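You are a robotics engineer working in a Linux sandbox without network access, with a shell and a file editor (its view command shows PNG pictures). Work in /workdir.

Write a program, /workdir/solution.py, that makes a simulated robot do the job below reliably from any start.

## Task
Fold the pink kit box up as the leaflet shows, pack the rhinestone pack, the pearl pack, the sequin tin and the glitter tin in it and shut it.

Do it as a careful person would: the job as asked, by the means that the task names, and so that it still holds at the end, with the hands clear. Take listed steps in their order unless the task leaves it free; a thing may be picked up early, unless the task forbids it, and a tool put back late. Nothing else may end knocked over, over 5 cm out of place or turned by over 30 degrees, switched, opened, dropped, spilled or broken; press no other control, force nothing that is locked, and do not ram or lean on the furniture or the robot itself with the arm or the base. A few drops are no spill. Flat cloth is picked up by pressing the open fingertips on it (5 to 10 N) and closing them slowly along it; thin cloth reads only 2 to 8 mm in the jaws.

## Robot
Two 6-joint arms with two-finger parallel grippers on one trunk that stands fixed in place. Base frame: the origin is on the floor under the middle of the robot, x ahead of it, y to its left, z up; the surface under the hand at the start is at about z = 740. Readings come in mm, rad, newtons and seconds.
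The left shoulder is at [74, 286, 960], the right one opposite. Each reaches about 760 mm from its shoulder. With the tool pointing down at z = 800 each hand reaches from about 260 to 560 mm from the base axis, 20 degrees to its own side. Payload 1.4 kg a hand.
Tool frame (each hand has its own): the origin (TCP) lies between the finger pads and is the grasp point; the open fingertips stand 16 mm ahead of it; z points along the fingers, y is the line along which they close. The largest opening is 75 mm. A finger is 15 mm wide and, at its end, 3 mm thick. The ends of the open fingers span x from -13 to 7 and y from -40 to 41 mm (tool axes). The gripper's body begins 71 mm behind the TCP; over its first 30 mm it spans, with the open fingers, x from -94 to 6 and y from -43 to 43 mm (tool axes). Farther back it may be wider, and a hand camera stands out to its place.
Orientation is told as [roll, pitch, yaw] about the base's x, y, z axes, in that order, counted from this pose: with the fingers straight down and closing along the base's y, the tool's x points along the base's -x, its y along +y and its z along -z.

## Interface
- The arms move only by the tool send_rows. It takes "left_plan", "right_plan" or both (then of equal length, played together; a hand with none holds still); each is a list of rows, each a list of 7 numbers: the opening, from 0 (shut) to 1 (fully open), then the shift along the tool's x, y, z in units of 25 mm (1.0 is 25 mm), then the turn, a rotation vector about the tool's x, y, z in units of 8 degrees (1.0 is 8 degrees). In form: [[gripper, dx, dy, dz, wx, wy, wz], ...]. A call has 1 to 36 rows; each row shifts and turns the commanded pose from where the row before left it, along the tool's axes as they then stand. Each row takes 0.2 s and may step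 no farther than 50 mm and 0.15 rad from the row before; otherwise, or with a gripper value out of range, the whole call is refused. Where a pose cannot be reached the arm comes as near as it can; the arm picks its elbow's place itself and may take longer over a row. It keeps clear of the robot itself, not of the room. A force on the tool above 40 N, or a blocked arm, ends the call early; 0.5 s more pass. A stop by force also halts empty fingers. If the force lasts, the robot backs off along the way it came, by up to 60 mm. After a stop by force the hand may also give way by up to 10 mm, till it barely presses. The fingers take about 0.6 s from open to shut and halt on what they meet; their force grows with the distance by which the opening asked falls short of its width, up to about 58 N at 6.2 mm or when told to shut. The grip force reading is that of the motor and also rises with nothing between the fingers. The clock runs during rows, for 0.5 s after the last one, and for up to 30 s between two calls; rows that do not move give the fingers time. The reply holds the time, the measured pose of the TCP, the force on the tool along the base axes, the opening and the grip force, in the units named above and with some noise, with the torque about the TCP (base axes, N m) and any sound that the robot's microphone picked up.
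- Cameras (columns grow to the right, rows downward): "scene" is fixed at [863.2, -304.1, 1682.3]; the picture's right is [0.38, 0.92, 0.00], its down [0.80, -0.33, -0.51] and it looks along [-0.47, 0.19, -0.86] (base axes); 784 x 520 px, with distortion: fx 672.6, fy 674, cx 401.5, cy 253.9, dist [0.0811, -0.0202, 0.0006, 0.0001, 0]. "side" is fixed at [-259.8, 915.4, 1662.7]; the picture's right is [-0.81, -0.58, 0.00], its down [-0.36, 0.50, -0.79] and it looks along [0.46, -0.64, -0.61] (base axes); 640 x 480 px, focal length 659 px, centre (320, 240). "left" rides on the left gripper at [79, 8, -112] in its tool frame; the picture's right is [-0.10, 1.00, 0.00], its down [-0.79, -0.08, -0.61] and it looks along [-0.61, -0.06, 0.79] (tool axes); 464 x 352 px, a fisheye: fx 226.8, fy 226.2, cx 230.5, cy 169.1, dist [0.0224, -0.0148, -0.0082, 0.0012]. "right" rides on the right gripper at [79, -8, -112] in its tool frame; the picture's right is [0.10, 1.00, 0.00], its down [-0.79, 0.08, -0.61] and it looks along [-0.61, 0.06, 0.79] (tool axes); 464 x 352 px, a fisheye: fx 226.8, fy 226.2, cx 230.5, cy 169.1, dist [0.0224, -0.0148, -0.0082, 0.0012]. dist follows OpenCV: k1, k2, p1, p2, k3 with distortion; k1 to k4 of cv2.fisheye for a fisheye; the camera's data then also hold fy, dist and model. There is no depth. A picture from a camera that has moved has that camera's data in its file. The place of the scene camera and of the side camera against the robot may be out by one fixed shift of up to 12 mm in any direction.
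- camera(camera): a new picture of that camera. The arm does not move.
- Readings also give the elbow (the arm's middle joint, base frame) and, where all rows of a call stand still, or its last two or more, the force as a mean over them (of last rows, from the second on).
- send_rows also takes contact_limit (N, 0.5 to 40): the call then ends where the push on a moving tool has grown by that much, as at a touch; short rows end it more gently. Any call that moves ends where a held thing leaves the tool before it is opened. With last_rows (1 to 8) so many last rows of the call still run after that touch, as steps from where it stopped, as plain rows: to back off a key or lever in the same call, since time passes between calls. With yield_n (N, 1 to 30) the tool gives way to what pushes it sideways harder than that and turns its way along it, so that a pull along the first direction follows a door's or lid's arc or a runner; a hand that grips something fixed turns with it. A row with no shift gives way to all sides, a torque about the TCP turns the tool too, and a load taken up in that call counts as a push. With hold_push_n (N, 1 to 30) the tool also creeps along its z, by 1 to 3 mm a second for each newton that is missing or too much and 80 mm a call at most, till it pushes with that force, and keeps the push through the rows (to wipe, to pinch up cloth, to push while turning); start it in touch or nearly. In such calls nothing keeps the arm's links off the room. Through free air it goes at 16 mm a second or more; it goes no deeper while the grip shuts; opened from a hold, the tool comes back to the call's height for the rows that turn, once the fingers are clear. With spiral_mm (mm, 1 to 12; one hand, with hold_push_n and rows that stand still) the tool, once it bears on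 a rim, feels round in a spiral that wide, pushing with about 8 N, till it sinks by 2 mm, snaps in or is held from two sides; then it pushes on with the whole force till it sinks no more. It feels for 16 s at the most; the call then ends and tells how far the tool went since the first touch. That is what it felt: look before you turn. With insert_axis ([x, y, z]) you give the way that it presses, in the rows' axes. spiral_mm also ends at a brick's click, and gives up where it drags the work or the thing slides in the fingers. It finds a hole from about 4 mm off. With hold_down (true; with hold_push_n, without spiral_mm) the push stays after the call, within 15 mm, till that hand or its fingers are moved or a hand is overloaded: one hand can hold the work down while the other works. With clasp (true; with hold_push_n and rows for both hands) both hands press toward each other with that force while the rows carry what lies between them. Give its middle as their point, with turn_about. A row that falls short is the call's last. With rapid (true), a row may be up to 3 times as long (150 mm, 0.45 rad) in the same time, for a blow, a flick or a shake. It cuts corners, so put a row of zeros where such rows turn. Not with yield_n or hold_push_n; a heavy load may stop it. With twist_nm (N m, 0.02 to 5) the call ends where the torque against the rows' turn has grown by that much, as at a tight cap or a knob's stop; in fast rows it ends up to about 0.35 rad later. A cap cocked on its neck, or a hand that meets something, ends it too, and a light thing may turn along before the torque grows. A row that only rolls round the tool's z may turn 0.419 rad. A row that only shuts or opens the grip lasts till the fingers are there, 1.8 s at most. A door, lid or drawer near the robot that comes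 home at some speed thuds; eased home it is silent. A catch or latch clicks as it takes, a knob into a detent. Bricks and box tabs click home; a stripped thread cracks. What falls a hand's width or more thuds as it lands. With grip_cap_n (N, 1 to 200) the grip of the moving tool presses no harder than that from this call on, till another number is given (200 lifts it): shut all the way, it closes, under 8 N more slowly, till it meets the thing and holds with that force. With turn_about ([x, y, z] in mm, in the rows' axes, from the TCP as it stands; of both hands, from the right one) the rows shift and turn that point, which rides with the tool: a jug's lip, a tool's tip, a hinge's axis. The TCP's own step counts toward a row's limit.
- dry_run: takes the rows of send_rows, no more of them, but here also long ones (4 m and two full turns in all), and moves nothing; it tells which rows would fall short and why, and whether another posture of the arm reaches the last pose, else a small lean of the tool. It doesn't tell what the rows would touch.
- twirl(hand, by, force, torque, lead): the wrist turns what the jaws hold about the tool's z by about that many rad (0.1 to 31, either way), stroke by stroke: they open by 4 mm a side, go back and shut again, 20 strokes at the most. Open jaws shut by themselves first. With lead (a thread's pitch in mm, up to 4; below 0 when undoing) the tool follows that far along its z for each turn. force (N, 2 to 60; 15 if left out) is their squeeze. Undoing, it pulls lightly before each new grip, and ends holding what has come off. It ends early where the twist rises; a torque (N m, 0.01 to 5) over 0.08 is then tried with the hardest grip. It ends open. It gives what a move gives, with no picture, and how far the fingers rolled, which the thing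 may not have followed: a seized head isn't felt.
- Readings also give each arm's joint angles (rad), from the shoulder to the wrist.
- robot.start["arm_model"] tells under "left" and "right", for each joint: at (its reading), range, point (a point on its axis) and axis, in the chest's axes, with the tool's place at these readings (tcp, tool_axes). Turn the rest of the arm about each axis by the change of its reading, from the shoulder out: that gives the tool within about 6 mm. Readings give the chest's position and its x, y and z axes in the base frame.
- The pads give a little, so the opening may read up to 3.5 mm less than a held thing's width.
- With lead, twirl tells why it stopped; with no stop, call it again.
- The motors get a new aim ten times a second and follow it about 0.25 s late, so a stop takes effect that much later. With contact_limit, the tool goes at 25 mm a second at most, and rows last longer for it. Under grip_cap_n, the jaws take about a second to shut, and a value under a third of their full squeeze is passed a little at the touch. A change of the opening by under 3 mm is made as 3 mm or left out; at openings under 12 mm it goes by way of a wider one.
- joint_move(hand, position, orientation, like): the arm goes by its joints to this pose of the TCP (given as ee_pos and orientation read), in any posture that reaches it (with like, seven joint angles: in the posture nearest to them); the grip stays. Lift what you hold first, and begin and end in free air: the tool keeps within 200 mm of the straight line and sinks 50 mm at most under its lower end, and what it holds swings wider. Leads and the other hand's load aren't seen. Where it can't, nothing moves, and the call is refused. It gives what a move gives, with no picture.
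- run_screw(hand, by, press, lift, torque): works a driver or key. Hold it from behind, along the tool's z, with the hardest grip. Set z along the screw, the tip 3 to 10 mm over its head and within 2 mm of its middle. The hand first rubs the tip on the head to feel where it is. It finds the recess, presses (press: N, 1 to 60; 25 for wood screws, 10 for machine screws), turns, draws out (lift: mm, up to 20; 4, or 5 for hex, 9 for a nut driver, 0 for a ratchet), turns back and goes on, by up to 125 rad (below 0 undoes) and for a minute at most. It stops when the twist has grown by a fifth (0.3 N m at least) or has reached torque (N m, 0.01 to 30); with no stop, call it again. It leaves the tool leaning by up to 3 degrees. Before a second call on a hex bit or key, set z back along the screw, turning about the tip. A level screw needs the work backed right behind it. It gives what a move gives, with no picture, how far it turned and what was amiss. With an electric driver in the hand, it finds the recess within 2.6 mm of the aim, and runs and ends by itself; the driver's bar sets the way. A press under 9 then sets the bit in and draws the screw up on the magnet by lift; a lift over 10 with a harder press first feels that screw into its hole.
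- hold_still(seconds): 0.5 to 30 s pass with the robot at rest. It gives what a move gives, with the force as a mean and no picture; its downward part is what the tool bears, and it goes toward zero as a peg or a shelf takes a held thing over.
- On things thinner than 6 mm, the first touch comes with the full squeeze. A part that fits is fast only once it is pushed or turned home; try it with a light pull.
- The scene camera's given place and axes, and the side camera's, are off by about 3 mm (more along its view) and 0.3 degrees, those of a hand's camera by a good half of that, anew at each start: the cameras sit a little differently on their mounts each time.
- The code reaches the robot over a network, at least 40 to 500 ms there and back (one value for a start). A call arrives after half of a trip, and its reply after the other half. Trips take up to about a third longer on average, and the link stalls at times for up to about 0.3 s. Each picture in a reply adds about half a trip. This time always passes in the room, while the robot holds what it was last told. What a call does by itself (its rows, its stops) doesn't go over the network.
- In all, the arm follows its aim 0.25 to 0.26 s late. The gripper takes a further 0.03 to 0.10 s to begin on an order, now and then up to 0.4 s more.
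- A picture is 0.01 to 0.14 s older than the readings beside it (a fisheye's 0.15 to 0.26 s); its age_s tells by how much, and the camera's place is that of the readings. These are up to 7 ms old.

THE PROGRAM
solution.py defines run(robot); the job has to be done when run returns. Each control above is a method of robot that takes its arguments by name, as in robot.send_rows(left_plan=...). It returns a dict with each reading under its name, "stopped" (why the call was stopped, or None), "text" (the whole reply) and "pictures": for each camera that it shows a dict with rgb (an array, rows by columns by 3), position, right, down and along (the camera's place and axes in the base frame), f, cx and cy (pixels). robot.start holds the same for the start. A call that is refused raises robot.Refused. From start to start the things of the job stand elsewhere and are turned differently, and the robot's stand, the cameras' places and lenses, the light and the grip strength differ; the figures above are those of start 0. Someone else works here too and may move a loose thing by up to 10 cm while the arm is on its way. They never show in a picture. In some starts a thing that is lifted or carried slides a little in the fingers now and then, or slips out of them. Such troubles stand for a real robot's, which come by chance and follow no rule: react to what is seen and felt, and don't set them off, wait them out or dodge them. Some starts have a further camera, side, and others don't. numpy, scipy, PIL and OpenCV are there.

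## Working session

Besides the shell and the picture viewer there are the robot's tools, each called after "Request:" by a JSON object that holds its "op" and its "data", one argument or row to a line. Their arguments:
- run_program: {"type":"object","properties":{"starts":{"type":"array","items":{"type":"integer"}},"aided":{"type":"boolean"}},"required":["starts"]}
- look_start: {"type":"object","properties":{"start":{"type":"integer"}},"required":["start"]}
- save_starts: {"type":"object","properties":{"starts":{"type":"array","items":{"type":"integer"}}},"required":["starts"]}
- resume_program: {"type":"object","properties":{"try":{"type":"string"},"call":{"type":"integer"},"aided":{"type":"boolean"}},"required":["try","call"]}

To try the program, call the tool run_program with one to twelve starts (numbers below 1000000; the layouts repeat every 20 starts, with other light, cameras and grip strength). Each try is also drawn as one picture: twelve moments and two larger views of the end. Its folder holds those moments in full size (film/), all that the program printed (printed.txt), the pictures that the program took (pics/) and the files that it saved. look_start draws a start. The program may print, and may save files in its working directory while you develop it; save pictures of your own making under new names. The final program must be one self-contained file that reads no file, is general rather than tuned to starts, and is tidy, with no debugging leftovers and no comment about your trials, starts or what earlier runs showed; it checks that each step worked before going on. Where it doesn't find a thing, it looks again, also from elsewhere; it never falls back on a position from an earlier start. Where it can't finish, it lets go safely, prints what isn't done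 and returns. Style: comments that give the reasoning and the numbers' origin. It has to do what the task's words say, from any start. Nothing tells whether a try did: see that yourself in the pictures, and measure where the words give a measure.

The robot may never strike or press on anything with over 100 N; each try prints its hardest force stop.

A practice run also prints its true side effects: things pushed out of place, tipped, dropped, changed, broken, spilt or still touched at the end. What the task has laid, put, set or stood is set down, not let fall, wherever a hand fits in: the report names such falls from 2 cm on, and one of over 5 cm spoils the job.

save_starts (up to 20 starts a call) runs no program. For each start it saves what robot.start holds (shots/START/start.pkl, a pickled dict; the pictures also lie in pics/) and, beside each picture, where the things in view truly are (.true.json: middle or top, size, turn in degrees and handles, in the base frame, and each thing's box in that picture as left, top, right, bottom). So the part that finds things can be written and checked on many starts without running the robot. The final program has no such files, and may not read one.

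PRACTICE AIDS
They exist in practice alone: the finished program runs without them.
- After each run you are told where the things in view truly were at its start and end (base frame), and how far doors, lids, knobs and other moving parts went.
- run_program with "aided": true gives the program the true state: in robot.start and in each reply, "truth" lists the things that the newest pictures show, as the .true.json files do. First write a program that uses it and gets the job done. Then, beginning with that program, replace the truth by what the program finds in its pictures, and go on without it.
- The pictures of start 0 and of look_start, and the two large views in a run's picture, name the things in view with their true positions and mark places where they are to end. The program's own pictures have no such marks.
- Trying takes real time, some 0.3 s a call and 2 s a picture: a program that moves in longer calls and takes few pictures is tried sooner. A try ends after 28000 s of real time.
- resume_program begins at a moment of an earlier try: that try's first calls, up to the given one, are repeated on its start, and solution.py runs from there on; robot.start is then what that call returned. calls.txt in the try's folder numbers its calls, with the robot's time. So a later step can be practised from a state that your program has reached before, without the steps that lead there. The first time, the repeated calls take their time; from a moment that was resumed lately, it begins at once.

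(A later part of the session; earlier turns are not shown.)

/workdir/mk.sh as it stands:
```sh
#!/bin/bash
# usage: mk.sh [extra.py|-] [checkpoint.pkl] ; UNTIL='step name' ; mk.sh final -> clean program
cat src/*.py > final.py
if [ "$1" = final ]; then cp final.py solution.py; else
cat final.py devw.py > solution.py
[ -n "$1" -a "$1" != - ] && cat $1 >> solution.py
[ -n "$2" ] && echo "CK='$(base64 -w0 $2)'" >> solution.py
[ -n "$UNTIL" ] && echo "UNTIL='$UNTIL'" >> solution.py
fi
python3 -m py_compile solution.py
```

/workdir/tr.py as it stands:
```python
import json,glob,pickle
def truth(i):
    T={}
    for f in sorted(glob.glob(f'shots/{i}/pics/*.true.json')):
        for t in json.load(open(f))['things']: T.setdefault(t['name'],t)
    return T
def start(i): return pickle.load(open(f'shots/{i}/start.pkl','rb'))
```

```bash
cd /workdir && cat src/10_flaps* src/11_front*
```

```text
# ---------------------------------------------------------------- the sides, the lid's wings and its flap

# A crease springs back to about 0.6 of the angle at which it was held for some seconds.
# Each flap: its length, where along the crease it can be pinched, the angle it is to keep, the angle it is bent to.
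# The sides go no farther, as their ears then meet the walls. The wings must pass inside the sides.
Flap = collections.namedtuple("Flap", "length places rest peak")
FLAPS = {"left side": Flap(53, [0, -28, 28, -55, 55], 80, 146), "right side": Flap(53, [0, -28, 28, -55, 55], 80, 146),
         "left lid wing": Flap(45.5, [-10, 5, -25], 87, 152), "right lid wing": Flap(45.5, [10, -5, 25], 87, 152),
         "lid flap": Flap(46.3, [0, -15, 15], 55, 104)}
PIN = 22  # N on the inner fingertip: less lets the blank creep, and the robot stops at 40
STEEP = 34  # from this angle on, a flap's edge slides up a pad that closes on it (friction 0.6)
LEAD = 103  # mm that the command may run ahead of the hand before the robot takes the arm for blocked


def profile(length, angle):
    """A flap seen along its crease: points up its outer face, and last the inner corner of its edge."""
    along, across = polar(1, angle), polar(1.5, angle + 90)
    return np.vstack([np.outer(np.linspace(0, length, 50), along) - across, length * along + across])


def pin_depth(length, angle):
    """How far inside the crease the inner fingertip stands: close for lifting, far in to leave room for bending over."""
    return min(14 if angle < 20 else 20 if angle < STEEP else 58, 68 - profile(length, angle)[:, 0].max())


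def plan_pinch(rig, box, name):
    flap, F, angle = FLAPS[name], box.crease(name), box.angles[name]
    depth = pin_depth(flap.length, angle)
    tops = [17] if angle < 3.5 else [36, 30, 24] if angle < STEEP else [32, 26, 20]  # how far the hand tilts
    y, flip, roll, top = grid(flap.places, [1, -1], [0, -12, 12, -24, 24], tops)
    G = np.stack([jaws_at(F, y, flip, roll, tilt, width, x, z) for tilt, width, x, z in
                  ((-2, 75, -depth, 1.5), (top, 55, -depth, 4), (top, 75, -depth, 4), (0, 75, -min(depth, 25), 80))], 1)
    # The board has to back the inner fingertip, and the outer one too while that gropes for a low edge.
    backed = inside(rig.board, app(F, np.column_stack([0 * y + (flap.length if angle < 8 else -depth), y, 0 * y])))
    k, ways = np.flatnonzero(backed > 14), []
    for arm in rig.arms if len(k) else []:
        arm.touch = TIP
        q = arm.ik(G[k])[0][:, :3]
        pressing = q + arm.give(q, -18 * Z)
        spare = np.minimum(pressing - arm.limits[:, 0], arm.limits[:, 1] - pressing).min((1, 2))
        turn = np.abs(q[:, 0, 5] - arm.q_goal[5]) if gap(arm.goal, F)[0] < 200 else 0
        cost = (0.2 * abs(roll[k]) + 0.02 * abs(y[k] - flap.places[0]) + 0.7 * (max(tops) - top[k]) + 300 * short(spare, 0.06) + turn
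                + 1.5 * short(LEAD, arm.lead(q[:, 1], -(PIN if angle < 25 else 18) * Z)) + 0.2 * short(70, arm.lead(q[:, 0], -PIN * Z)))
        ways += rig.ways(arm, G[k], cost, 75, [box], [y[k], flip[k], roll[k], top[k]], but=[name, PANELS[name][0]], push=PIN)[:1]
    return best(ways, f"pinch the {name}")


def plan_flap(rig, box, name):
    """The hardest of the pinches that this flap still needs."""
    angles = [box.angles[name]] + [angle for angle in (10, 30, 70) if angle > box.angles[name] + 5]
    return max((plan_pinch(rig, box.folded({name: angle}), name) for angle in angles), key=lambda way: way.score)


class Pinch:
    """One hand folds a flap: its inner fingertip pins the card down, and the hand tilts and closes about that tip.

    The card is too light to stay down while a crease bends, so the same hand has to hold it."""

    def __init__(self, rig, name):
        way = plan_pinch(rig, rig.box, name)
        self.rig, self.name, self.arm = rig, name, way.arm
        self.y, self.flip, self.roll, self.top = way.choice
        self.F, self.length, self.angle = rig.box.crease(name), FLAPS[name].length, rig.box.angles[name]
        self.depth = pin_depth(self.length, self.angle)
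        edge = profile(self.length, self.angle)
        self.tilt = -2.3 if edge[-2, 1] < 6 else 0  # for a low edge, the outer tip goes down to the board
        self.width = min(72, self.depth + edge[:, 0].max())
        self.inner_tip = app(inv(self.at(0, 75, 0)), app(self.F, [0, self.y, 0]))

    def at(self, tilt, width, depth, up=0):
        return jaws_at(self.F, self.y, self.flip, self.roll, tilt, width, -depth, self.heel(tilt) + up)

    @staticmethod
    def heel(tilt):
        """The pad's tip rises as the finger, 3 mm thick, rolls on to its back."""
        return 1.5 + 3 * max(0, math.sin(math.radians(tilt)))

    def in_jaws(self, angle, tilt):
        """The flap's profile as (across the jaws, up the pads) from the inner fingertip."""
        return (profile(self.length, angle) - [-self.depth, self.heel(tilt)]) @ spin(2, math.radians(tilt))[:2, :2]

    def press(self, G, step, share, **more):
        """Queues a move with the card pinned. The share is that of the inner finger in bearing the push."""
        arm = self.arm
        arm.touch = self.inner_tip * [1, share * self.width / 75, 1]
        return arm.to(G, step, -Z * PIN * min(1, LEAD / arm.lead(arm.ik(G)[0], -PIN * Z)), **more)

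    def hover(self, G):
        distance, angle = gap(self.arm.goal, G)
        if distance < 170 and angle < 0.6 and self.arm.goal[2, 3] > LEVEL + 75:
            with contextlib.suppress(Failed):
                self.arm.to(G, 20, grip=75)
        if not self.arm.queue:
            self.rig.park(self.rig.other(self.arm))
            self.rig.travel(self.arm, G, 75)
        self.rig.play()

    def inspect(self):
        """From straight above, a low flap's angle hardly shows, so a second picture is taken from its inner side."""
        views = []
        for depths in ((130, 90), (min(self.depth, 25),)):
            depth = next((depth for depth in depths if self.rig.ways(
                self.arm, self.at(0, 75, depth, 75)[None, None], np.zeros(1), 75, [self.rig.box], [])), None)
            if depth is not None:
                self.hover(self.at(0, 75, depth, 75))
                views.append(self.rig.view(self.arm.hand))
        self.rig.look(views, any_angle(self.name))

    def lift(self):
        """The outer pad grips the flap's edge by friction and carries it up as the hand tilts."""
        arm, start = self.arm, self.angle
        edge = self.in_jaws(self.angle, self.tilt)[-2]
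        for _ in range(6):  # the jaws follow no step under 3 mm
            self.width -= 3.05
            self.press(self.at(self.tilt, self.width + 1, self.depth - 1), 3, 0.7, grip=self.width, rows=2).to()
            self.rig.play()
            if arm.squeeze >= 9.5:
                break
        bite, weak = edge[0] - self.width, 0
        for self.tilt in np.linspace(self.tilt, self.top, math.ceil((self.top - self.tilt) / 5) + 1)[1:]:
            while self.in_jaws(self.angle, self.tilt)[-2, 1] < max(0, edge[1]) and self.angle < 110:
                self.angle += 0.5
            # The squeeze fades as the flap rises. But on the very end of the pad, closing would knock the edge off.
            needed = self.in_jaws(self.angle, self.tilt)[-2, 0] - bite
            if start > 3.5 and (needed < self.width - 2.5 and arm.squeeze < 12 or arm.squeeze < 6.5):
                self.width = max(8, min(needed, self.width - 3.05))
            self.press(self.at(self.tilt, self.width + 1, self.depth - 1), 30, 1, grip=self.width, rows=2).to(rows=3 if self.tilt > 12 else 1)
            self.rig.play()
            weak = weak + 1 if arm.squeeze < 2 else 0
            if weak == 2 and start < 20 or start <= 3.5 and arm.squeeze < 6.3:
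                break
        while start >= 20 and self.in_jaws(self.angle, self.tilt)[-2, 0] > self.width + 3:  # the edge has slid up the pad
            self.angle += 1

    def bend_over(self, peak):
        """The outer finger pushes the flap's face over, toward the inner one."""
        start, first_tilt, peak = self.angle, self.tilt, max(self.angle + 1, min(peak, 110 + 1.25 * self.depth))
        for angle in np.linspace(start, peak, math.ceil((peak - start) / 6) + 1)[1:]:
            tilt = np.interp(angle, [start, max(105, start + 25)], [first_tilt, self.top])
            if angle > 110:  # the outer fingertip must stay on the flap
                tilt = min(tilt, heading(self.in_jaws(angle, 0)[31]))
            flap = self.in_jaws(angle, tilt)
            if flap[:, 0].min() < 2:
                break
            self.angle, self.tilt, self.width = angle, tilt, flap[flap[:, 1] > -0.5, 0].max()
            self.press(self.at(tilt, self.width, self.depth), 20, np.interp(angle, [120, 170], [1, 0]), grip=self.width)
        self.rig.play()

    def fold(self, peak, hold):
        rig, arm, start = self.rig, self.arm, self.angle
        opening = min(75, self.width + 9)
        self.hover(self.at(self.tilt, opening, self.depth, 75))
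        arm.to(self.at(self.tilt, opening, self.depth, 60), 15, grip=opening).to(self.at(self.tilt, opening, self.depth, 7), 12)
        arm.to(self.at(self.tilt, opening, self.depth), 3, -3 * Z)
        self.press(arm.goal, 3, 0.15 if self.tilt < 0 else 1)
        with contextlib.suppress(Stopped):  # the way out is the same, and the next look tells what was gained
            if start < STEEP:
                self.lift()
            if start >= STEEP or start >= 20 and arm.squeeze < 5.5:
                self.bend_over(peak)
            if start > 12 or arm.squeeze > 2:
                rig.wait(hold)
        rig.box = rig.box.folded({self.name: max(start, min(0.6 * self.angle, 0.65 * (self.angle - 11)))})
        # The flap springs back against the outer finger, so the card stays pinned until the jaws are open.
        tilt = min(30, max(self.tilt, 25) if self.angle > 140 else self.tilt)
        arm.touch = self.inner_tip
        arm.to(self.at(tilt, self.width, self.depth), 10, -10 * Z).to(self.at(tilt, 75, self.depth), 10, grip=75, rows=2)
        arm.to(self.at(min(tilt, 15), 75, self.depth, 8), 12, 0 * Z).to(self.at(0, 75, min(self.depth, 25), 75), 15)
        rig.play()


def raise_flap(rig, name):
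    """Pinch by pinch, since each one takes the flap some 40 degrees beyond where it then stays."""
    flap, bends = FLAPS[name], 0
    for _ in tries(20, f"the {name} does not stay up"):
        with rig.recovering():
            if rig.box.angles[name] < STEEP or score(lambda box: plan_pinch(rig, box, name), rig.box) == np.inf:
                bring(rig, lambda box: plan_flap(rig, box, name), good=16 if rig.box.angles[name] < 3.5 else 30)
            Pinch(rig, name).inspect()
            if rig.box.angles[name] >= flap.rest - 2 * max(0, bends - 2):
                return
            pinch = Pinch(rig, name)
            peak = flap.peak + 5 * max(0, bends - 1)
            bends += pinch.angle > flap.rest - 20
            pinch.fold(peak, 7 + 2 * bends)


def raise_sides(rig):
    """The handier side first: once it is up, the box can be slid by it."""
    for name in sorted(SIDES, key=lambda name: score(lambda box: plan_flap(rig, box, name), rig.box)):
        raise_flap(rig, name)


# ---------------------------------------------------------------- the ears and the front wall

EARS = ["left back ear", "right back ear", "left front ear", "right front ear"]
FRONT = ["front wall", "wall top", "inner wall"]
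LOCKED = dict(zip(FRONT, (89.5, 82, 97)))
FRONT_STATES = [LOCKED] + [dict(zip(FRONT, (wall, top, 0.4 * top))) for wall, top in zip(*grid(np.arange(0, 92, 4.0), np.arange(0, 100, 10.0)))]
# The shut fingers' outline, up to the height of a wall, in tool axes.
FINGERS = np.array([[x, s * (3 + 0.25 * (16 - z)), z] for x_low, z in ((-10, 16), (-13, 10), (-16, 4), (-20, -3), (-25, -9), (-30, -15), (-36, -21))
                    for x in (5, x_low) for s in (1, -1)])


def leans(arm, point, turns, tilts):
    """Tool axes for working at this point, with the turn and the lean of each."""
    turn, toward, by = grid(turns, np.arange(-90, 91, 30), tilts)
    k, azimuth = (by > 0) | (toward == 0), heading(point - arm.foot)
    return lean(azimuth + 180 + turn[k], azimuth + toward[k], by[k]), turn[k], by[k]


def standing(R, points):
    """The poses in which the shut fingertips, with these axes, stand on these points."""
    corners = np.array([[x, y, 16] for x in (-10, 5) for y in (-3, 3)]) @ np.swapaxes(R, 1, 2)
    weight = np.exp(2 * (corners[..., 2:].min(1, keepdims=True) - corners[..., 2:]))  # the lowest corners count
    return pose(R, points - (corners * weight).sum(1) / weight.sum(1))


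def pins(rig, arm, boxes):
    """Ways to pin the blank to the board with the shut fingertips, on the parts that still lie flat."""
    points = app(boxes[0].T, [(u, s * v, 1.5) for s in (1, -1) for u, v in ((0, 175), (-55, 175), (55, 175), (0, 115), (0, 60))])
    points = points[inside(rig.board, points) > 10]
    R, turn, by = leans(arm, boxes[0].T[:3, 3], np.arange(-90, 91, 30), [0, 12, 24, 36, 48])
    i, j = grid(np.arange(len(R)), np.arange(len(points)))
    G = np.stack([standing(R[i], points[j] + z * Z) for z in (60, 8, 0)], 1)
    return rig.ways(arm, G, (0.15 * by + (by / 20) ** 2 + 0.01 * abs(turn))[i], 0, boxes, [], push=16)


def ear_poses(F, R, follow, angles):
    """The shut fingers against an ear's outer face, 44 mm from its crease F, leaned by follow to point at that face.

    Also how far the fingers overhang their tips. Pushed high up, the side would give way inward and jam the ear on the floor."""
    poses, overhang = [], 0
    for angle in angles:
        along, across = (F[:3, ::2] @ polar(1, angle + more) for more in (0, 90))
        axes = rot(np.cross(across, Z), follow) @ R
        outline = (FINGERS - TIP) @ np.swapaxes(axes, 1, 2)
        tip = F[:3, 3] + 44 * along
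        tip = tip + Z * (LEVEL + 11 - tip[2] - outline[..., 2].min(1, keepdims=True))
        low = outline[..., 2] < 45  # the part that is below the ear's upper edge
        ahead = np.where(low, (tip[:, None] + outline - F[:3, 3]) @ across, -99).max(1)
        poses.append(pose(axes, tip - np.outer(ahead + 1.5, unit(across * [1, 1, 0])) - axes @ TIP))
        ahead = outline @ unit(across * [1, 1, 0])
        overhang += max(0, math.cos(math.radians(angle))) * short(ahead[:, :4].max(1), ahead[:, -4:].max(1) + 5)
    return np.stack(poses, 1), overhang / 4


def plan_ear(rig, box, name, peak):
    F, pairs = box.crease(name), []
    for arm in rig.arms:
        R, turn, by = leans(arm, F[:3, 3], np.arange(-105, 106, 21), [0, 12, 24, 36])
        i, follow = grid(np.arange(len(R)), [0, 11, 22])
        G, overhang = ear_poses(F, R[i], follow, np.linspace(box.angles[name] - 16, peak, 12))
        G = np.concatenate([shift(58 * Z) @ G[:, :1], G], 1)
        cost = 1.5 * overhang + 0.2 * by[i] + 0.01 * abs(turn[i]) + 500 * short(arm.ik(shift(62 * Z) @ G[:, 6])[1], 0.08)
        if pushers := rig.ways(arm, G, cost, 0, [box, box.folded({PANELS[name][0]: 90})], [overhang, follow], but=[name]):
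            pairs += rig.pairs(pushers, pins(rig, rig.other(arm), [box, box.folded({name: 90})]))
    return best(pairs, f"fold the {name}")


def fold_ear(rig, name):
    """An ear that stays under 87 degrees stands in the way of its wall, so it is bent nearly flat against its side."""
    side = PANELS[name][0]
    for tried in tries(5, f"the {name} does not stay in"):
        with rig.recovering():
            if tried:
                point = app(rig.box.crease(name), [0, 0, 20])
                rig.look([rig.peer(point, 220 * Z + 60 * rig.box.crease(name)[:3, 0])], any_angle(side, 50, 96), any_angle(name))
                if rig.box.angles[name] >= 89 - 2 * tried:
                    return
            way = bring(rig, lambda box: plan_ear(rig, box, name, 162 + 3 * tried), good=25)
            arm, holder = way.arm, way.holder.arm
            rig.park(arm)
            rig.travel(holder, way.holder.poses[0], 0)
            holder.to(way.holder.poses[1], 15).to(way.holder.poses[2], 4, -3 * Z).to(push=-16 * Z)
            rig.play()
            rig.travel(arm, way.poses[0], 0)
            arm.to(way.poses[1], 12).to()
            for G, before, force in zip(way.poses[2:], way.poses[1:], np.linspace(1.6, 0.4, 11)):  # what the crease takes
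                arm.to(G, 6, force * unit((app(G, TIP) - app(before, TIP)) * [1, 1, 0]))
            rig.play()
            rig.wait(8)
            rig.box = rig.box.folded({name: 92})
            for G in way.poses[-2:5:-1]:
                arm.to(G, 12, 0 * Z)
            arm.to(shift(62 * Z) @ arm.goal, 15)
            rig.play()
            rig.release(holder, 0, 60)


def fold_ears(rig):
    for name in EARS:
        fold_ear(rig, name)


def look_at_front(rig):
    """From above and a little aside, the walls' edges show as lines one behind the other."""
    offset = rig.box.T[:3, :3] @ [-70, -30, 260]
    rig.look([rig.peer(app(rig.box.T, [0, -100, 20]), offset)], FRONT_STATES, any_angle("inner wall"),
             *[any_angle(name, 50, 96) for name in SIDES])


def along_crease(rig, arm, box, name, path, width, but, **more):
    """Ways to take the inner fingertip across the middle of a crease. Each step of the path: x, z, tilt, opening."""
    flip, roll = grid([1, -1], ROLLS[:5])
    G = np.stack([jaws_at(box.crease(name), 0, flip, roll, tilt, opening, x, z) for x, z, tilt, opening in path], 1)
    return rig.ways(arm, G, 0.4 * abs(roll), width, [box], [flip, roll], but=but, **more)


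def plan_raise(rig, box):
    """One hand tips the blank up by a side, about the lid's end, so that a finger of the other gets under the front."""
    sweep = [(135, 75, -50, 0), (135, 26, -50, 0), (95, 26, -50, 0), (55, 32, -50, 0), (22, 42, -45, 0), (4, 46, -38, 0)]
    pairs = []
    for arm in rig.arms:
        holders = []
        for name in SIDES:
            angle = min(box.angles[name], 75)
            then = [(rolled(box.T, 349, -7), angle), (np.eye(4), angle), (np.eye(4), 92)]
            holders += side_grips(rig, rig.other(arm), box, name, then, [45, 30, 0])
        workers = along_crease(rig, arm, box, "front wall", sweep, 0, FRONT + EARS[2:])
        pairs += rig.pairs(workers, sorted(holders, key=lambda way: way.score))
    return best(pairs, "raise the front wall")


def raise_front(rig):
    for tried in tries(5, "the front wall does not stay up"):
        with rig.recovering():
            if tried:
                look_at_front(rig)
                if rig.box.angles["front wall"] > 40:
                    return
            way = bring(rig, lambda box: plan_raise(rig, box), good=25)
            arm, holder, sweep, hold = way.arm, way.holder.arm, way.poses, way.holder.poses
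            inward = -1.5 * rig.box.crease("front wall")[:3, 0]
            rig.park(arm)
            rig.grip(way.holder)
            holder.to(hold[2], 8)
            rig.play()
            rig.travel(arm, sweep[0], 0)
            arm.to(sweep[1], 12).to(sweep[2], 8)
            rig.play()
            holder.to(hold[3], 6).to(push=-12 * Z)
            arm.to(sweep[3], 7)
            rig.play()
            arm.to(sweep[4], 8, inward)
            rig.play()
            holder.to(hold[4], 5)
            arm.to(sweep[5], 6)
            rig.play()
            rig.wait(6)
            rig.box = rig.box.folded(dict(zip(FRONT, (52, 8, 2))) | {way.holder.choice[0]: 80})
            arm.to(sweep[4], 8, 0 * Z).to(sweep[3], 8).to(sweep[2], 12).to(sweep[0], 15)
            rig.play()
            rig.release(holder, way.holder.width)


# The inner fingertip's way over the front wall and down its inner side, which takes the inner wall along:
# x and z from the crease, tilt, opening, then the push inward and down.
ROLL_OVER = [(-8, 80, -22, 65, 1, 0), (-25, 72, -15, 65, 2, 2), (-34, 56, -10, 65, 2, 4), (-32, 42, -5, 55, 1, 6),
             (-29, 30, 0, 36, 0, 7), (-26, 12, 0, 30, 0, 7), (-16, 6, 0, 19, 0, 4)]


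def plan_roll(rig, box):
    """The side that leans out more is held upright, or its ear would stand above the front wall's upper crease."""
    start = min(box.angles["front wall"], 70) - 14
    entry = [(*polar(130, start + 8), -50, 0)] + [(*polar(80, angle), np.clip(angle - 92, -54, -22), 0) for angle in np.linspace(start, 96, 5)]
    path = entry + [step[:4] for step in ROLL_OVER] + [(-3.5, 85, 0, 35)]
    side, pairs = min(SIDES, key=box.angles.get), []
    for arm in rig.arms:
        workers = along_crease(rig, arm, box, "front wall", path, 45, FRONT + EARS[2:] + ["base"], push=10)
        pairs += rig.pairs(workers, side_grips(rig, rig.other(arm), box, side, [(np.eye(4), 90)], [45, 30, 0]))
    return best(pairs, "roll the inner wall over")


def straighten(rig, name):
    """Bending an ear pushes its side out. Pushed upright, the side comes back to the best angle that it has had."""
    def plan(box):
        return best([way for arm in rig.arms for way in side_grips(rig, arm, box, name, [(np.eye(4), 93)], [0, 30, -30])], f"grip the {name}")

    way = bring(rig, plan)
    rig.park(rig.other(way.arm))
    rig.grip(way)
    way.arm.to(way.poses[2], 5).to(push=-12 * Z)
    rig.play()
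    rig.wait(4)
    rig.box = rig.box.folded({name: 80})
    rig.release(way.arm, way.width)


def roll_over(rig, way):
    arm, holder, F = way.arm, way.holder.arm, rig.box.crease("front wall")

    def move(x, z, tilt, width, inward, down, grip=None, step=6, rows=1, **options):
        """The inner wall slips from the fingers as it snaps round, which the robot reports with a stop."""
        with contextlib.suppress(Slipped):
            holder.to(way.holder.poses[2], 5, -12 * Z)
            arm.to(jaws_at(F, 0, *way.choice, tilt, width, x, z), step, -inward * F[:3, 0] - down * Z, width if grip is None else grip, rows)
            rig.play(**options)

    rig.park(arm)
    rig.grip(way.holder)
    holder.to(way.holder.poses[2], 5).to(push=-12 * Z)
    rig.play()
    rig.travel(arm, way.poses[0], 0)
    for G in way.poses[1:6]:
        arm.to(G, 8)
    more = 0
    for x, z, tilt, width, inward, down in ROLL_OVER:
        move(x, z, tilt, width, inward, down + more, rows=4)
        while arm.lag()[2] > 6 and down + more < 20:
            more += 3
            move(x, z, tilt, width, inward, down + more)
    move(-3.5, 6, 0, 0, 0, 3, step=3, rows=3)
    rig.wait(2)
    # The tabs now stand just above their slots. A light grip that slides down both walls takes them in.
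    for squeeze, push in ((10, 15), (16, 20)):
        move(-10.5, 14, 0, 14, 0, 0, rows=3)
        move(-10.5, 36, 0, 14, 0, 0)
        move(-3.5, 36, 0, 0, 0, 0, rows=6, grip_cap_n=squeeze)
        move(-3.5, 22, 0, 0, 0, push, step=3)
        rig.wait(1)
        arm.to(push=0 * Z)
    arm.to(grip=30, rows=3)
    rig.play(grip_cap_n=200)
    rig.box = rig.box.folded(LOCKED | dict.fromkeys(SIDES + EARS[2:], 89.5))
    rig.release(arm, 30, 60)
    rig.release(holder, way.holder.width)


def lock_front(rig):
    """Unlocked, the front wall springs back by 30 degrees or more."""
    for tried in tries(5, "the front wall does not lock"):
        with rig.recovering():
            if tried:
                look_at_front(rig)
                angles = rig.box.angles
                if angles["front wall"] > 82 and angles["wall top"] + angles["inner wall"] > 150:
                    rig.box = rig.box.folded(LOCKED | dict.fromkeys(SIDES + EARS[2:], 89.5))
                    return
            if rig.box.angles["front wall"] < 35:
                raise_front(rig)
            if rig.box.angles[free := max(SIDES, key=rig.box.angles.get)] < 77 or tried:
                straighten(rig, free)
            roll_over(rig, bring(rig, lambda box: plan_roll(rig, box)))
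```

```bash
cd /workdir && cat src/12_pack* src/13_shut* devw.py x1.py
```

```text
# ---------------------------------------------------------------- packing

FLOOR = LEVEL + 1.5
SLOTS = [(u, 2 + v) for u, v in itertools.product((-31, 31), (34, -34))]  # quarters of the box's floor
PAD = np.array([-4, 0, 9])  # in tool axes, the middle of the part of a pad that gets beside a thing


def plan_pack(rig, box, thing):
    """A pack is taken across its 42 mm. The hand leans only about the jaws' line, alike at both ends, so it stays level."""
    middle, ways = thing.T[:3, 3], []
    taken = [other.in_box[:2, 3] for other in rig.things if other.in_box is not None]
    slots = np.array([slot for slot in SLOTS if all(np.linalg.norm(slot - at) > 45 for at in taken)] or SLOTS, float)
    turns = np.arange(0, 360, 30) if thing.round else heading(thing.T[:3, 1]) + np.array([0, 180])
    pick, place, by, slot = grid(turns, heading(box.T[:3, 0]) + np.arange(0, 360, 90),
                                 [0, -10, 10, -20, 20, -30, 30], np.arange(len(slots)))

    def held_at(point, yaw, level):
        """The fingertips' lowest corner is at this level."""
        R = lean(yaw, yaw, by)
        p = point - R @ PAD
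        p[:, 2] = level - np.minimum((R @ [5, 0, 16])[:, 2], (R @ [-10, 0, 16])[:, 2])
        return pose(R, p)

    # The fingertips stay 3.5 mm above whatever lies under them.
    jaws = np.array([np.r_[polar(32, yaw + 90), 0] for yaw in pick])
    over_board = np.maximum(inside(rig.board, middle + jaws), inside(rig.board, middle - jaws)) > -14
    bottom = middle[2] - 9
    level = np.maximum(bottom, np.where(over_board, LEVEL - 1.5, 0)) + 3.5
    grasp = held_at(middle, pick, level)
    put = held_at(app(box.T, np.pad(slots[slot], ((0, 0), (0, 1)))), place, FLOOR + level - bottom)
    # The far slots are filled first, and the packs lie lengthwise, which leaves room for the fingers between the rows.
    crosswise = abs(np.sin(np.radians(place - heading(box.T[:3, 1]))))
    cost = 0.35 * abs(by) + 2 * (level - bottom - 3.5) + 6 * crosswise * (not thing.round) - 0.03 * slots[slot] @ [0.5, 1]
    for arm in rig.arms:
        inward = (arm.foot - middle) * [1, 1, 0]  # far out, the hand can rise only by drawing in
        above = 65 * Z + unit(inward) * np.clip(np.linalg.norm(inward) - 490, 0, 45)
        G = np.stack([shift(above) @ grasp, grasp, put, shift(68 * Z) @ put, shift(22 * Z) @ grasp], 1)
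        # A hand that is already above it had better stay as it is turned.
        there = (np.linalg.norm(G[:, 0, :3, 3] - arm.goal[:3, 3], axis=1) < 25) & (G[:, 0, :3, 0] @ arm.goal[:3, 0] > 0.98)
        ways += rig.ways(arm, G, cost - 8 * there, 2 * thing.half[0] + 3, [box], [], but=[thing.name])[:1]
    return best(ways, f"pack the {thing.name}")


def draw_nearer(rig, thing):
    """A thing that lies where it cannot be taken level is slid 90 mm closer, under the shut fingertips."""
    middle, ways = thing.T[:3, 3], []
    for arm in rig.arms:
        R, _, by = leans(arm, middle, np.arange(-60, 61, 30), [0, 15, 30, 42])
        i, aside = grid(np.arange(len(R)), [0, -25, 25, -50, 50])
        pull = spin(2, np.radians(heading(arm.foot - middle) + aside)) @ (90 * X)
        G = np.stack([standing(R[i], middle + t * pull + z * Z) for t, z in ((0.3, 55), (0, 17), (0, 9), (1, 9), (1, 65))], 1)
        way_free = rig.card_room(rig.box, middle + pull[:, None] * np.linspace(0.4, 1, 4)[:, None], np.full(4, 32), [thing.name])
        cost = 0.2 * by[i] + 0.1 * abs(aside) + 5 * short(way_free, 5) + 2 * short(inside(rig.board, middle + pull), 35)
        ways += rig.ways(arm, G, cost, 0, [rig.box], [], but=[thing.name])[:1]
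    way = best(ways, f"reach the {thing.name}")
    rig.park(rig.other(way.arm))
    rig.travel(way.arm, way.poses[0], 0)
    way.arm.to(way.poses[1], 12).to(way.poses[2], 4).to(push=-5 * Z).to(way.poses[3], 6).to(push=0 * Z).to(way.poses[4], 12)
    thing.T = None
    rig.play()


def is_packed(rig, thing):
    """Flat on the box's floor, and far enough from its walls to let the lid's wings and flap by."""
    corners = app(inv(rig.box.T) @ thing.T, thing.corners)
    return bool((np.abs(corners[:, :2] - [0, 6]) < [70, 73]).all())


def pick(rig, thing, way):
    """Finds the thing again from just above it, takes it and lifts it. Returns the way that it then goes."""
    for _ in tries(4, f"the {thing.name} keeps moving"):
        rig.park(rig.other(way.arm))
        rig.travel(way.arm, way.poses[0], 75)
        if not thing.find([rig.view(way.arm.hand)], rig.board, rig.box):
            find_thing(rig, thing)
        way = plan_pack(rig, rig.box, thing)
        distance, angle = gap(way.arm.goal, way.poses[0])
        if distance < 15 and angle < 0.6:
            break
    arm = way.arm
    arm.to(way.poses[0], 10, grip=64, rows=2).to(way.poses[4], 12).to(way.poses[1], 6).to()
    rig.play()
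    arm.to(grip=0, rows=7)
    rig.play(grip_cap_n=20)
    if arm.width < 12:
        raise Failed(f"the {thing.name} was missed")
    return way


def carry(rig, thing, way):
    """Sets the thing down in its slot, or back where it was if the way there fails. It is never dropped."""
    arm, in_hand = way.arm, inv(way.poses[1]) @ thing.T
    thing.T = None
    for above, down in ((way.poses[3], way.poses[2]), (way.poses[0], way.poses[1])):
        try:
            rig.travel(arm, above, floor=840)
            arm.to(shift(14 * Z) @ down, 10).to(down, 4, -4 * Z).to(rows=2)
            rig.play()
            break
        except Slipped:
            raise
        except Failed as trouble:
            print("putting it back:", trouble)
            arm.cancel()
    thing.T = arm.pose @ in_hand
    arm.to(push=0 * Z, grip=arm.width + 1).to(grip=min(75, max(arm.width, 2 * thing.half[0]) + 9), rows=3).to(above, 12)
    rig.play(grip_cap_n=200)


def pack(rig, name):
    thing = next(thing for thing in rig.things if thing.name == name)

    def plan(box):
        return plan_pack(rig, box, thing)

    for _ in tries(6, f"the {thing.name} is not packed"):
        with rig.recovering():
            find_thing(rig, thing)
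            if choose_site(rig, plan, (380, 30), 25)[0] > 70:
                draw_nearer(rig, thing)
                find_thing(rig, thing)
            way = pick(rig, thing, bring(rig, plan, (380, 30), 25))
            carry(rig, thing, way)
            if thing.find(rig.look([rig.view(way.arm.hand)]), rig.board, rig.box) and is_packed(rig, thing):
                thing.in_box = inv(rig.box.T) @ thing.T
                return


# ---------------------------------------------------------------- shutting

LID_FLAPS = ["lid flap", "left lid wing", "right lid wing"]
LID = carried("back wall")
TRAY = [name for name in NAMES if name not in LID]
LID_STATES = [{"back wall": wall, "lid": lid} for wall, lid in zip(*grid(np.arange(0, 91, 6.0), np.arange(0, 97, 6.0)))]
WALL, LID_LENGTH, BOX_LENGTH = 53, 163.5, 173


def behind_lid(angle, radius):
    """x and z, from the back wall's crease, of a fingertip behind the lid. Up to 90 degrees the wall turns, then the lid."""
    if angle <= 90:
        return polar(radius + WALL, angle) + polar(5, angle - 90)
    return polar(radius, angle) + [4 * math.sin(math.radians(angle)), WALL - 1.5 * math.cos(math.radians(angle))]


def straddle(ajar):
    """The open jaws with the inner fingertip on the lid and the outer one behind the back wall, 12 mm below its top."""
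    outer, along = np.array([3.5, WALL - 12]), polar(1, 180 - ajar)
    p = polar(1.5, 90 - ajar) + [0, WALL] - outer
    p = p + along * (math.sqrt((p @ along) ** 2 - p @ p + 75 ** 2) - p @ along)
    return *(outer + p), heading(-p), 75


def on_flap(ajar, flap):
    """x and z, from the front wall's crease, of the shut fingertips on the flap's face, 27 mm down it."""
    return (polar(LID_LENGTH, ajar) + polar(27, ajar - flap) + polar(1.5, ajar - flap + 90)) + [2.5 - BOX_LENGTH, WALL - 1.5]


def lid_path():
    """In under the lid's end, up behind it and down with it, the fingers leaning so that only their tips touch."""
    path = [(255, 130, -52, 0), (250, 22, -52, 0), (195, 22, -52, 0), (180, 40, -52, 0)]
    path += [(*behind_lid(angle, np.interp(angle, [90, 136], [120, 58])), np.interp(angle, [45, 80, 110, 142], [-52, -42, -42, -28]), 0)
             for angle in range(22, 143, 6)]
    return path + [(*behind_lid(142, 58), tilt, 75) for tilt in (-28, -44)] + [straddle(ajar) for ajar in (36, 32, 26, 20, 16, 12, 0)]


def tuck_path(flap):
    """The flap is pushed in past the front wall by its face; its edge would stick on a finger."""
    points = ([on_flap(32, flap) + [28, 25]] + [on_flap(32, angle) for angle in np.linspace(flap - 15, 110, 6)]
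              + [on_flap(ajar, 110) for ajar in (26, 20, 16, 12)] + [on_flap(12, 110) + [50, 15]])
    return [(*point, -35, 0) for point in points]


def front_grips(rig, arm, box):
    """Ways to tip the tray up by its front wall, and then to hook a fingertip over that wall, clear of the lid's flap."""
    F, (flip, roll) = box.crease("front wall"), grid([1, -1], ROLLS)
    grip, hook = jaws_at(F, 0, flip, roll, 0, 0, -3.5, 30), jaws_at(F, 0, flip, roll, -35, 10, -5, 55)
    G = np.stack([grip @ shift(-45 * Z), grip, rolled(box.T, -88, 13) @ grip, shift(18 * Z) @ hook, hook], 1)
    return rig.ways(arm, G, 0.2 * abs(roll), 28, [box], [], but=FRONT + EARS[2:] + ["base"], push=15)


def plan_shut(rig, box):
    """The arm on the lid's side brings the lid over. The other one holds the tray and then tucks the flap in."""
    arm = min(rig.arms, key=lambda arm: np.linalg.norm(arm.foot - app(box.T, [0, 300, 0])))
    other = rig.other(arm)
    way = best(along_crease(rig, arm, box, "back wall", lid_path(), 0, NAMES, push=6), "bring the lid over")
    holder = best(front_grips(rig, other, box), "hold the tray")
    tucker = best(along_crease(rig, other, box, "front wall", tuck_path(box.angles["lid flap"]), 0, NAMES), "tuck the flap in")
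    clear = min(rig.mutual(arm, way.q[:-6], 75, holder.q[-1], 10).min(), rig.mutual(arm, way.q[-5:-1], 75, tucker.q[-5:-1], 0).min())
    if clear < 5:
        raise Failed("the arms would meet over the lid")
    return way._replace(score=0.5 * (way.score + holder.score + tucker.score) + 0.4 * short(clear, 30), holder=holder)


def bring_lid_over(rig, way):
    """Leaves the lid some 36 degrees ajar, held down by the inner fingertip, with the outer one behind the back wall."""
    arm, holder, hold = way.arm, way.holder.arm, way.holder.poses
    flat = app(rig.box.frames()["lid"], [0, 303, 0])[2] < LEVEL + 42
    rig.park(arm)
    if flat:
        rig.grip(way.holder)
        holder.to(hold[2], 4)
        rig.play()
    rig.travel(arm, way.poses[0], 0, floor=900)
    arm.to(way.poses[1], 15).to(way.poses[2], 10)
    rig.play()
    if flat:
        holder.to(hold[1], 4).to(grip=24, rows=3).to(hold[0], 15)
        rig.play()
    else:
        rig.travel(holder, hold[0], 24)
    rig.look([rig.view(holder.hand)], only=TRAY)  # the tray shifts as it is put down
    hold, F = best(front_grips(rig, holder, rig.box), "hold the tray").poses, rig.box.crease("back wall")
    holder.to(hold[3], 15, grip=10).to(hold[4], 4, -3 * Z).to(push=-15 * Z)
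    rig.play()
    for x, z, tilt, width in lid_path()[3:-6]:
        arm.to(jaws_at(F, 0, *way.choice, tilt, width, x, z), 12 if width == 0 else 8, grip=width, rows=1 if width == 0 else 5)
    rig.box = rig.box.folded({"back wall": 90, "lid": 51})
    rig.play()
    away = -rig.box.T[:3, 1]
    holder.to(push=0 * Z).to(shift(15 * away + 10 * Z) @ hold[4], 8).to(shift(60 * away + 30 * Z) @ hold[4], 20, grip=0)
    holder.to(shift(90 * away + 70 * Z) @ hold[4], 15)
    rig.play()


def tuck(rig, way):
    """The flap is held in, past upright, until its edge is below the front wall's top; then it rubs down that wall."""
    arm, tucker = way.arm, rig.other(way.arm)
    F = rig.box.crease("back wall")
    lid = [jaws_at(F, 0, *way.choice, tilt, width, x, z) for x, z, tilt, width in lid_path()[-6:]]
    arm.touch = app(inv(lid[0]), app(F, [straddle(32)[0], 0, straddle(32)[1]]))
    arm.to(lid[0], 4, -2 * Z)
    rig.play()
    rig.box = rig.box.folded({"lid": 54})
    rig.look([rig.view(tucker.hand)], any_angle("lid", 44, 64), any_angle("lid flap", 40, 90))
    push = best(along_crease(rig, tucker, rig.box, "front wall", tuck_path(rig.box.angles["lid flap"]), 0, NAMES), "tuck the flap in").poses
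    inward = rig.box.T[:3, 1]
    tucker.to(push[0], 12).to(push[1], 6)
    for G, force in zip(push[2:7], (0, 1.5, 2.5, 3.5, 4)):
        tucker.to(G, 4, force * inward)
    rig.play()
    for G, beside in zip(lid[1:], push[7:-1]):
        arm.to(G, 4, -4 * Z, rows=5)
        tucker.to(beside, 4, rows=5)
        rig.play()
    tucker.to(push[-1], 8, 0 * Z)
    rig.play()
    arm.to(lid[-1], 3, -12 * Z)
    rig.play()
    rig.wait(8)
    arm.to(push=0 * Z).to(shift(70 * Z + 5 * inward) @ arm.goal, 8).to(shift(40 * Z + 90 * inward) @ arm.goal, 20)
    rig.box = rig.box.folded({"back wall": 89, "lid": 92, "lid flap": 86})
    rig.play()


def is_shut(box):
    return box.angles["back wall"] > 80 and box.angles["back wall"] + box.angles["lid"] > 174


def shut(rig):
    for tried in tries(4, "the lid does not stay shut"):
        with rig.recovering():
            rig.park(*rig.arms)
            rig.look([], LID_STATES, any_angle("lid flap", 40, 110))
            if tried:
                offset = rig.box.T[:3, :3] @ [-60, -130, 230]
                rig.look([rig.peer(app(rig.box.T, [0, -50, 50]), offset)], LID_STATES, any_angle("lid flap", 40, 110))
                if is_shut(rig.box):
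                    return
            way = bring(rig, lambda box: plan_shut(rig, box))
            bring_lid_over(rig, way)
            tuck(rig, way)


# ---------------------------------------------------------------- the job

STEPS = ([("finding the blank", get_ready), ("the sides", raise_sides), ("the ears", fold_ears),
          ("the front wall", raise_front), ("the inner wall", lock_front)]
         + [(f"the {name}", functools.partial(raise_flap, name=name)) for name in LID_FLAPS]
         + [(f"packing the {thing.name}", functools.partial(pack, name=thing.name)) for thing in kit()]
         + [("shutting the lid", shut)])


def run(robot):
    rig = Rig(robot)
    for i, (what, step) in enumerate(STEPS):
        try:
            step(rig)
        except Failed as trouble:
            rig.let_go()
            print(f"Gave up: {trouble}. Not done: {', '.join(what for what, _ in STEPS[i:])}.")
            break
        print("Done:", what)
    with contextlib.suppress(Failed):
        rig.park(*rig.arms)


# ================================================================ development wrapper
import sys, pickle, base64, traceback, time, copy
class Log:
    calls = 0; clock = 0.0; truth = {}; looks = []; n = 0; off = np.eye(4); rows = []; marks = 0
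_print = print
def say(*x):
    with open('log.txt', 'a') as f: _print(f"[{Log.calls} {Log.clock:.0f}s]", *x, file=f)
    if str(x[0]).startswith(('GAVE', 'CRASH', 'ALL')): _print(f"[{Log.calls} {Log.clock:.0f}s]", *x)
if __name__ != '__main__': print = say
def sh(n): return ''.join(w[0] for w in n.split()) if n != 'lid' else 'lid'
_call = Rig.call
def _logged(self, control, **k):
    Log.calls += 1
    try: r = _call(self, control, **k)
    except self.robot.Refused as e:
        say('REFUSED', control, str(e)[:160]); raise
    Log.clock = r.get('clock', Log.clock)
    for t in r.get('truth') or []: Log.truth[t['name']] = dict(t, call=Log.calls)
    if r.get('stopped'): say('STOP', str(r['stopped'])[:170], '@', '<'.join(f.name for f in traceback.extract_stack()[-3:-7:-1]))
    if control == 'send_rows' and not r.get('stopped') and max(np.linalg.norm(a.lag()) * (not a.queue) for a in self.arms) > 20:
        say('LAG', *[a.lag().round() for a in self.arms], '<'.join(f.name for f in traceback.extract_stack()[-3:-6:-1]), r['text'][:200] if 'reach' in r['text'] else '')
    if r.get('sound') or 'microphone' in r.get('text', ''): say('SOUND', r.get('sound'))
    if control != 'camera': Log.rows.append((Log.calls, control, [f.name for f in traceback.extract_stack()[-2:-7:-1]], r['clock'],
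                     [dict(pose=a.pose, goal=a.goal, w=a.width, g=a.squeeze, push=a.sent[1], f=r[a.hand + '_force'], motors=a.motors, way=a.way) for a in self.arms]))
    return r
Rig.call = _logged
def true_angles(since=0):
    return {n: Log.truth['pink kit box ' + n]['now'] for n in NAMES if 'now' in Log.truth.get('pink kit box ' + n, {}) and Log.truth['pink kit box ' + n]['call'] >= since}
def true_T():
    t = Log.truth.get('pink kit box'); return None if t is None else pose(rot(Z, t['yaw']), t['centre'][:2] + [LEVEL])
def pack_view(v): return dict({k: x for k, x in v.__dict__.items() if k not in ('rgb', 'smooth')}, jpg=cv2.imencode('.jpg', v.rgb[..., ::-1], [1, 96, cv2.IMWRITE_JPEG_SAMPLING_FACTOR, cv2.IMWRITE_JPEG_SAMPLING_FACTOR_444])[1])
def keep(**d):
    with open('looks.pkl', 'ab') as f: pickle.dump(dict(d, call=Log.calls, truth=dict(Log.truth), off=Log.off), f)
_view = Rig.view; Log.views = []
def view_(self, c):
    v = _view(self, c); v.name = c; v.call = Log.calls; Log.views.append(v); return v
Rig.view = view_
_look = Rig.look
def look_(self, views=(), *doubts, **k):
    before = self.box; c0 = min([Log.calls] + [v.call for v in views]); n = len(Log.views)
    try: return _look(self, views, *doubts, **k)
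    finally:
        named = list(dict.fromkeys(x for ch in doubts for x in ch[0])); ta = true_angles(c0); T = true_T(); Log.n += 1
        keep(kind='look', n=Log.n, views=[pack_view(v) for v in list(views) + Log.views[n:]], before=(before.T, before.angles), after=(self.box.T, self.box.angles), doubts=doubts, k=k)
        Log.views.clear(); who = traceback.extract_stack()[-2].name
        if who != 'calibrate':
            s = f'L{Log.n} {who[:7]} ({self.box.T[0,3]:.0f},{self.box.T[1,3]:.0f},{heading(self.box.T[:3,0]):.0f})'
            if T is not None:
                D = inv(Log.off @ T) @ self.box.T; s += f' e({D[0,3]:.0f},{D[1,3]:.0f},{heading(D[:3,0]):.0f})'
                if Log.truth['pink kit box'].get('tilt', 0) > 1: s += f" TILT{Log.truth['pink kit box']['tilt']}"
            s += ''.join(f' {sh(x)}={self.box.angles[x]:.0f}/{ta.get(x, -1):.0f}' for x in named)
            s += ''.join(f' ({sh(x)} {self.box.angles[x]:.0f}/{a:.0f})' for x, a in ta.items() if x not in named and abs(a - self.box.angles[x]) > 7)
            say(s)
Rig.look = look_
_find = Thing.find
def find_(self, views, board, box):
    ok = _find(self, views, board, box); t = Log.truth.get(self.name); who = traceback.extract_stack()[-2].name
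    keep(kind='find', name=self.name, views=[pack_view(v) for v in views], board=board, before=(box.T, box.angles), T=self.T, ok=ok)
    if who not in ('find_blank', 'bring') or not ok:
        say('find', self.name[:5], who[:6], 'NO' if not ok else f'{self.T[:3,3].round()}' + ('' if not t else f" e{(self.T[:3,3]-app(Log.off,t['centre'])).round()} {(heading(self.T[:3,0])-t['yaw']+90)%180-90:.0f}"))
    return ok
Thing.find = find_
_shoot = shoot
def shoot(rig, arm):
    n = len(arm.shots); was = arm.pose; _shoot(rig, arm); v = Log.views[-1]
    keep(kind='shot', views=[pack_view(v)], before=(rig.box.T, rig.box.angles), ok=len(arm.shots) > n)
    Log.cal = getattr(Log, 'cal', '') + (' %.0f' % gap(was, arm.shots[-1][2])[0] if len(arm.shots) > n else ' x')
_fold = Pinch.fold
def fold_(p, *a):
    a0 = p.angle; c = Log.calls; _fold(p, *a)
    g = [round(r[4][p.arm.side < 0]['g']) for r in Log.rows if r[0] > c]
    say(f' pinch {sh(p.name)} {p.arm.hand[0]} y{p.y:.0f} f{p.flip} r{p.roll} t{p.top}: {a0:.0f}>{p.angle:.0f} g', ','.join(map(str, g[:-1])))
Pinch.fold = fold_
_drag, _bring = drag, bring
def drag(rig, T): say('drag to (%d,%d,%d)' % (*T[:2, 3], heading(T[:3, 0]))); _drag(rig, T)
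def bring(rig, plan, *a, **k):
    w = _bring(rig, plan, *a, **k); f = traceback.extract_stack()[-2].name
    if f != 'raise_flap': say(f' plan {f}: {w.arm.hand[0]} {w.score:.0f}', *np.round(w.choice), *(w.holder.choice if w.holder else ''))
    return w
def state(rig):
    return dict(arms=[a.__dict__ for a in rig.arms], things=[t.__dict__ for t in rig.things], box=(rig.box.T, rig.box.angles), board=rig.board, eyes=rig.eyes,
                more={k: v for k, v in rig.__dict__.items() if k not in ('robot', 'arms', 'left', 'right', 'things', 'box', 'board', 'eyes')}, off=Log.off, calls=Log.calls, n=Log.n)
def mark(rig, name):
    if rig.box: pickle.dump(dict(state(rig), name=name), open(f'ck_{Log.calls}.pkl', 'wb'))
    say('MARK', name, 'true:', ' '.join(f'{sh(n)}{a:.0f}' for n, a in true_angles().items() if a > 2))
def restore(robot, c):
    rig = Rig.__new__(Rig); rig.robot = robot; rig.arms = rig.left, rig.right = Arm.__new__(Arm), Arm.__new__(Arm); rig.things = kit()
    for o, d in zip(list(rig.arms) + rig.things, c['arms'] + c['things']): o.__dict__.update(d)
    rig.box = Box(*c['box']); rig.board = c['board']; rig.eyes = c['eyes']; rig.__dict__.update(c['more']); Log.off = c['off']; Log.calls = c['calls']; Log.n = c['n']
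    return rig
CK = None; UNTIL = None; EXTRA = None
def run(robot):
    c = CK and pickle.loads(base64.b64decode(CK)); rig = restore(robot, c) if c else Rig(robot)
    for t in robot.start.get('truth') or []: Log.truth[t['name']] = dict(t, call=0)
    names = [w for w, _ in STEPS]
    try:
        if EXTRA: return EXTRA(rig)
        for what, step in STEPS[names.index(c['name']) if c else 0:]:
            if what != names[0]: mark(rig, what)
            if what == UNTIL: break
            step(rig)
            if what == names[0]:
                if true_T() is not None: Log.off = shift(rig.box.T[:3, 3] - true_T()[:3, 3])
                say('cal', Log.cal, 'off', Log.off[:2, 3].round(), list(rig.eyes))
        else: say('ALL DONE')
    except Failed as trouble:
        say('GAVE UP', trouble); rig.let_go()
    except Exception:
        say('CRASH ' + ' '.join(f'{f.name}:{f.lineno}' for f in traceback.extract_tb(sys.exc_info()[2])) + ' ' + traceback.format_exc().split(chr(10))[-2])
    finally:
        pickle.dump(Log.rows, open('rows.pkl', 'wb'))
    with contextlib.suppress(Exception): rig.park(*rig.arms)
    with contextlib.suppress(Exception): rig.fixed_views(); mark(rig, 'end')
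def peek(rig, *what):
    rig.view('scene'); t = Log.truth['pink kit box']; ta = true_angles(Log.calls)
    say(*what, t['centre'], t['yaw'], t['tilt'], ' '.join(f'{sh(n)}{a:.0f}' for n, a in ta.items() if abs(a) > 2), *[a.lag().round() for a in rig.arms])
def EXTRA(rig):
    name = 'left back ear'; way = plan_ear(rig, rig.box, name, 162); arm, holder = way.arm, way.holder.arm
    rig.park(arm); rig.travel(holder, way.holder.poses[0], 0)
    holder.to(way.holder.poses[1], 15).to(way.holder.poses[2], 4, -3 * Z).to(push=-16 * Z); rig.play()
    rig.travel(arm, way.poses[0], 0)
    for i, G in enumerate(way.poses[1:]):
        arm.to(G, 12); rig.play()
        if i in (3, 5, 7, 11): rig.view(arm.hand)
        peek(rig, i)
```

```bash
cd /workdir && ./mk.sh && cat mock2.py | head -80 && (nohup python3 mock2.py 0,1,2,3,4,5,6,7,8,9,10,11,12,13,14,15,16,17,18,19 > mock_all.txt 2>&1 &) ; sleep 1
```

```text
"""Kinematic dry run of src/: looks are no-ops, the arms follow perfectly.  usage: mock2.py starts [seed]"""
import sys,glob,os,time,io,contextlib,traceback
os.environ['OMP_NUM_THREADS']=os.environ['OPENBLAS_NUM_THREADS']='1'
exec(compile(''.join(open(f).read() for f in sorted(glob.glob('src/*.py'))),'final.py','exec'))
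open('final.py','w').write(''.join(open(f).read() for f in sorted(glob.glob('src/*.py'))))
from tr import *
V=os.environ.get('V');seed=int(sys.argv[2]) if len(sys.argv)>2 else 0
class Robot:
    class Refused(Exception): pass
    def __init__(s,n): s.start=start(n);s.last=dict(s.start);s.t=0;s.pics=0;s.worst={}
    def reply(s): return s.last|dict(stopped=None,text='')
    def send_rows(s,**k):
        s.t+=.8
        for a in s.rig.arms:
            if (p:=k.get(a.hand+'_plan')):
                assert 1<=len(p)<=36 and np.isfinite(p).all()
                s.last[a.hand+'_joint angles']=list(np.insert(a.sent[0]-a.backlash*a.way,2,0));s.last[a.hand+'_width']=75*p[-1][0] or 40*(sys._getframe(3).f_code.co_name=='pick');s.last[a.hand+'_grasp_force']=10;n=len(p)
                want=a.nominal(np.clip(a.sent[0]+(LAG-a.backlash)*a.way+a.give(*a.sent[:2]),a.limits[:,0]+.02,a.limits[:,1]-.02))
                if gap(a.command,want)[0]>2: note('CLIPPED',a.hand,np.round(gap(a.command,want),2),sys._getframe(3).f_code.co_name)
        s.t+=.2*n;L,R=s.rig.arms;c=s.rig.mutual(L,L.sent[0],L.sent[2],R.sent[0],R.sent[2])
        if c<8: note('CLOSE',round(c),sys._getframe(3).f_code.co_name)
        return s.reply()
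    def hold_still(s,seconds): s.t+=seconds+.3;return s.reply()
def note(*x): print(*x)
def get_ready(rig):
    T=truth(N);b=T['pink kit box'];bd=T['teal project board'];rig.robot.rig=rig;rng=np.random.default_rng(seed*100+N)
    M=shift(np.r_[rng.uniform(-12,12,2),0]*(seed>0))
    rig.box=Box(M@pose(rot(Z,b['yaw']),b['centre'][:2]+[750.5]));rig.board=M@pose(rot(Z,(bd['yaw']+180)%180-90),bd['centre'][:2]+[750.5])
    for a in rig.arms: a.set_errors(ERROR_MEAN+ERROR_SPREAD*rng.normal(size=36)*.6*(seed>0))
    for t in rig.things: t.T=M@pose(rot(Z,T[t.name]['yaw']),T[t.name]['centre'])
    rig.park(*rig.arms)
def view(rig,c): rig.robot.pics+=1;rig.robot.t+=.8*(c not in rig.eyes)+.4
def look(rig,views=(),*d,only=None): rig.fixed_views();return []
Rig.view,Rig.look=view,look;Thing.find=lambda *a:True
_drag,_bring,_fold,_near=drag,bring,Pinch.fold,draw_nearer
def draw_nearer(rig,t):
    T=t.T;_near(rig,t);a=min(rig.arms,key=lambda a:a.goal[2,3]);t.T=T.copy();t.T[:2,3]=app(a.goal,TIP)[:2];print('near',a.hand[0],t.T[:2,3].round(),end=' ')
def drag(rig,T): print('drag(%d,%d,%d)'%(*T[:2,3],heading(T[:3,0])),end=' ');_drag(rig,T)
def bring(rig,plan,*a,**k):
    w=_bring(rig,plan,*a,**k);f=sys._getframe(1).f_code.co_name
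    if f!='raise_flap' or V: print(f'{f[:5]}:{w.arm.hand[0]}{w.score:.0f}'+(f'/{w.choice[0]:.0f}' if 'ear' in f else ''),end=' ')
    return w
def fold(p,*a): print(p.arm.hand[0]+'%.0f'%plan_pinch(p.rig,p.rig.box,p.name).score,end=' ');_fold(p,*a)
Pinch.fold=fold;STEPS=STEPS[:int(os.environ.get('U',99))];STEPS[0]=(STEPS[0][0],get_ready)
for N in (range(20) if sys.argv[1]=='all' else map(int,sys.argv[1].split(','))):
    r=Robot(N);out=io.StringIO();t0=time.time()
    try:
        with contextlib.redirect_stdout(out): run(r)
    except Exception: print(''.join(traceback.format_exc().split('\n',3)[3:])[-1100:])
    L=[l.split('Done:')[0] if 'Done:' in l else l for l in out.getvalue().split('\n')];L=[l for i,l in enumerate(L) if l and l not in L[:i]]
    print(N,f'[{r.t:.0f}s {r.pics}p cpu {time.time()-t0:.0f}]','| '.join(L)[:int(os.environ.get('W',700))],flush=True)
```

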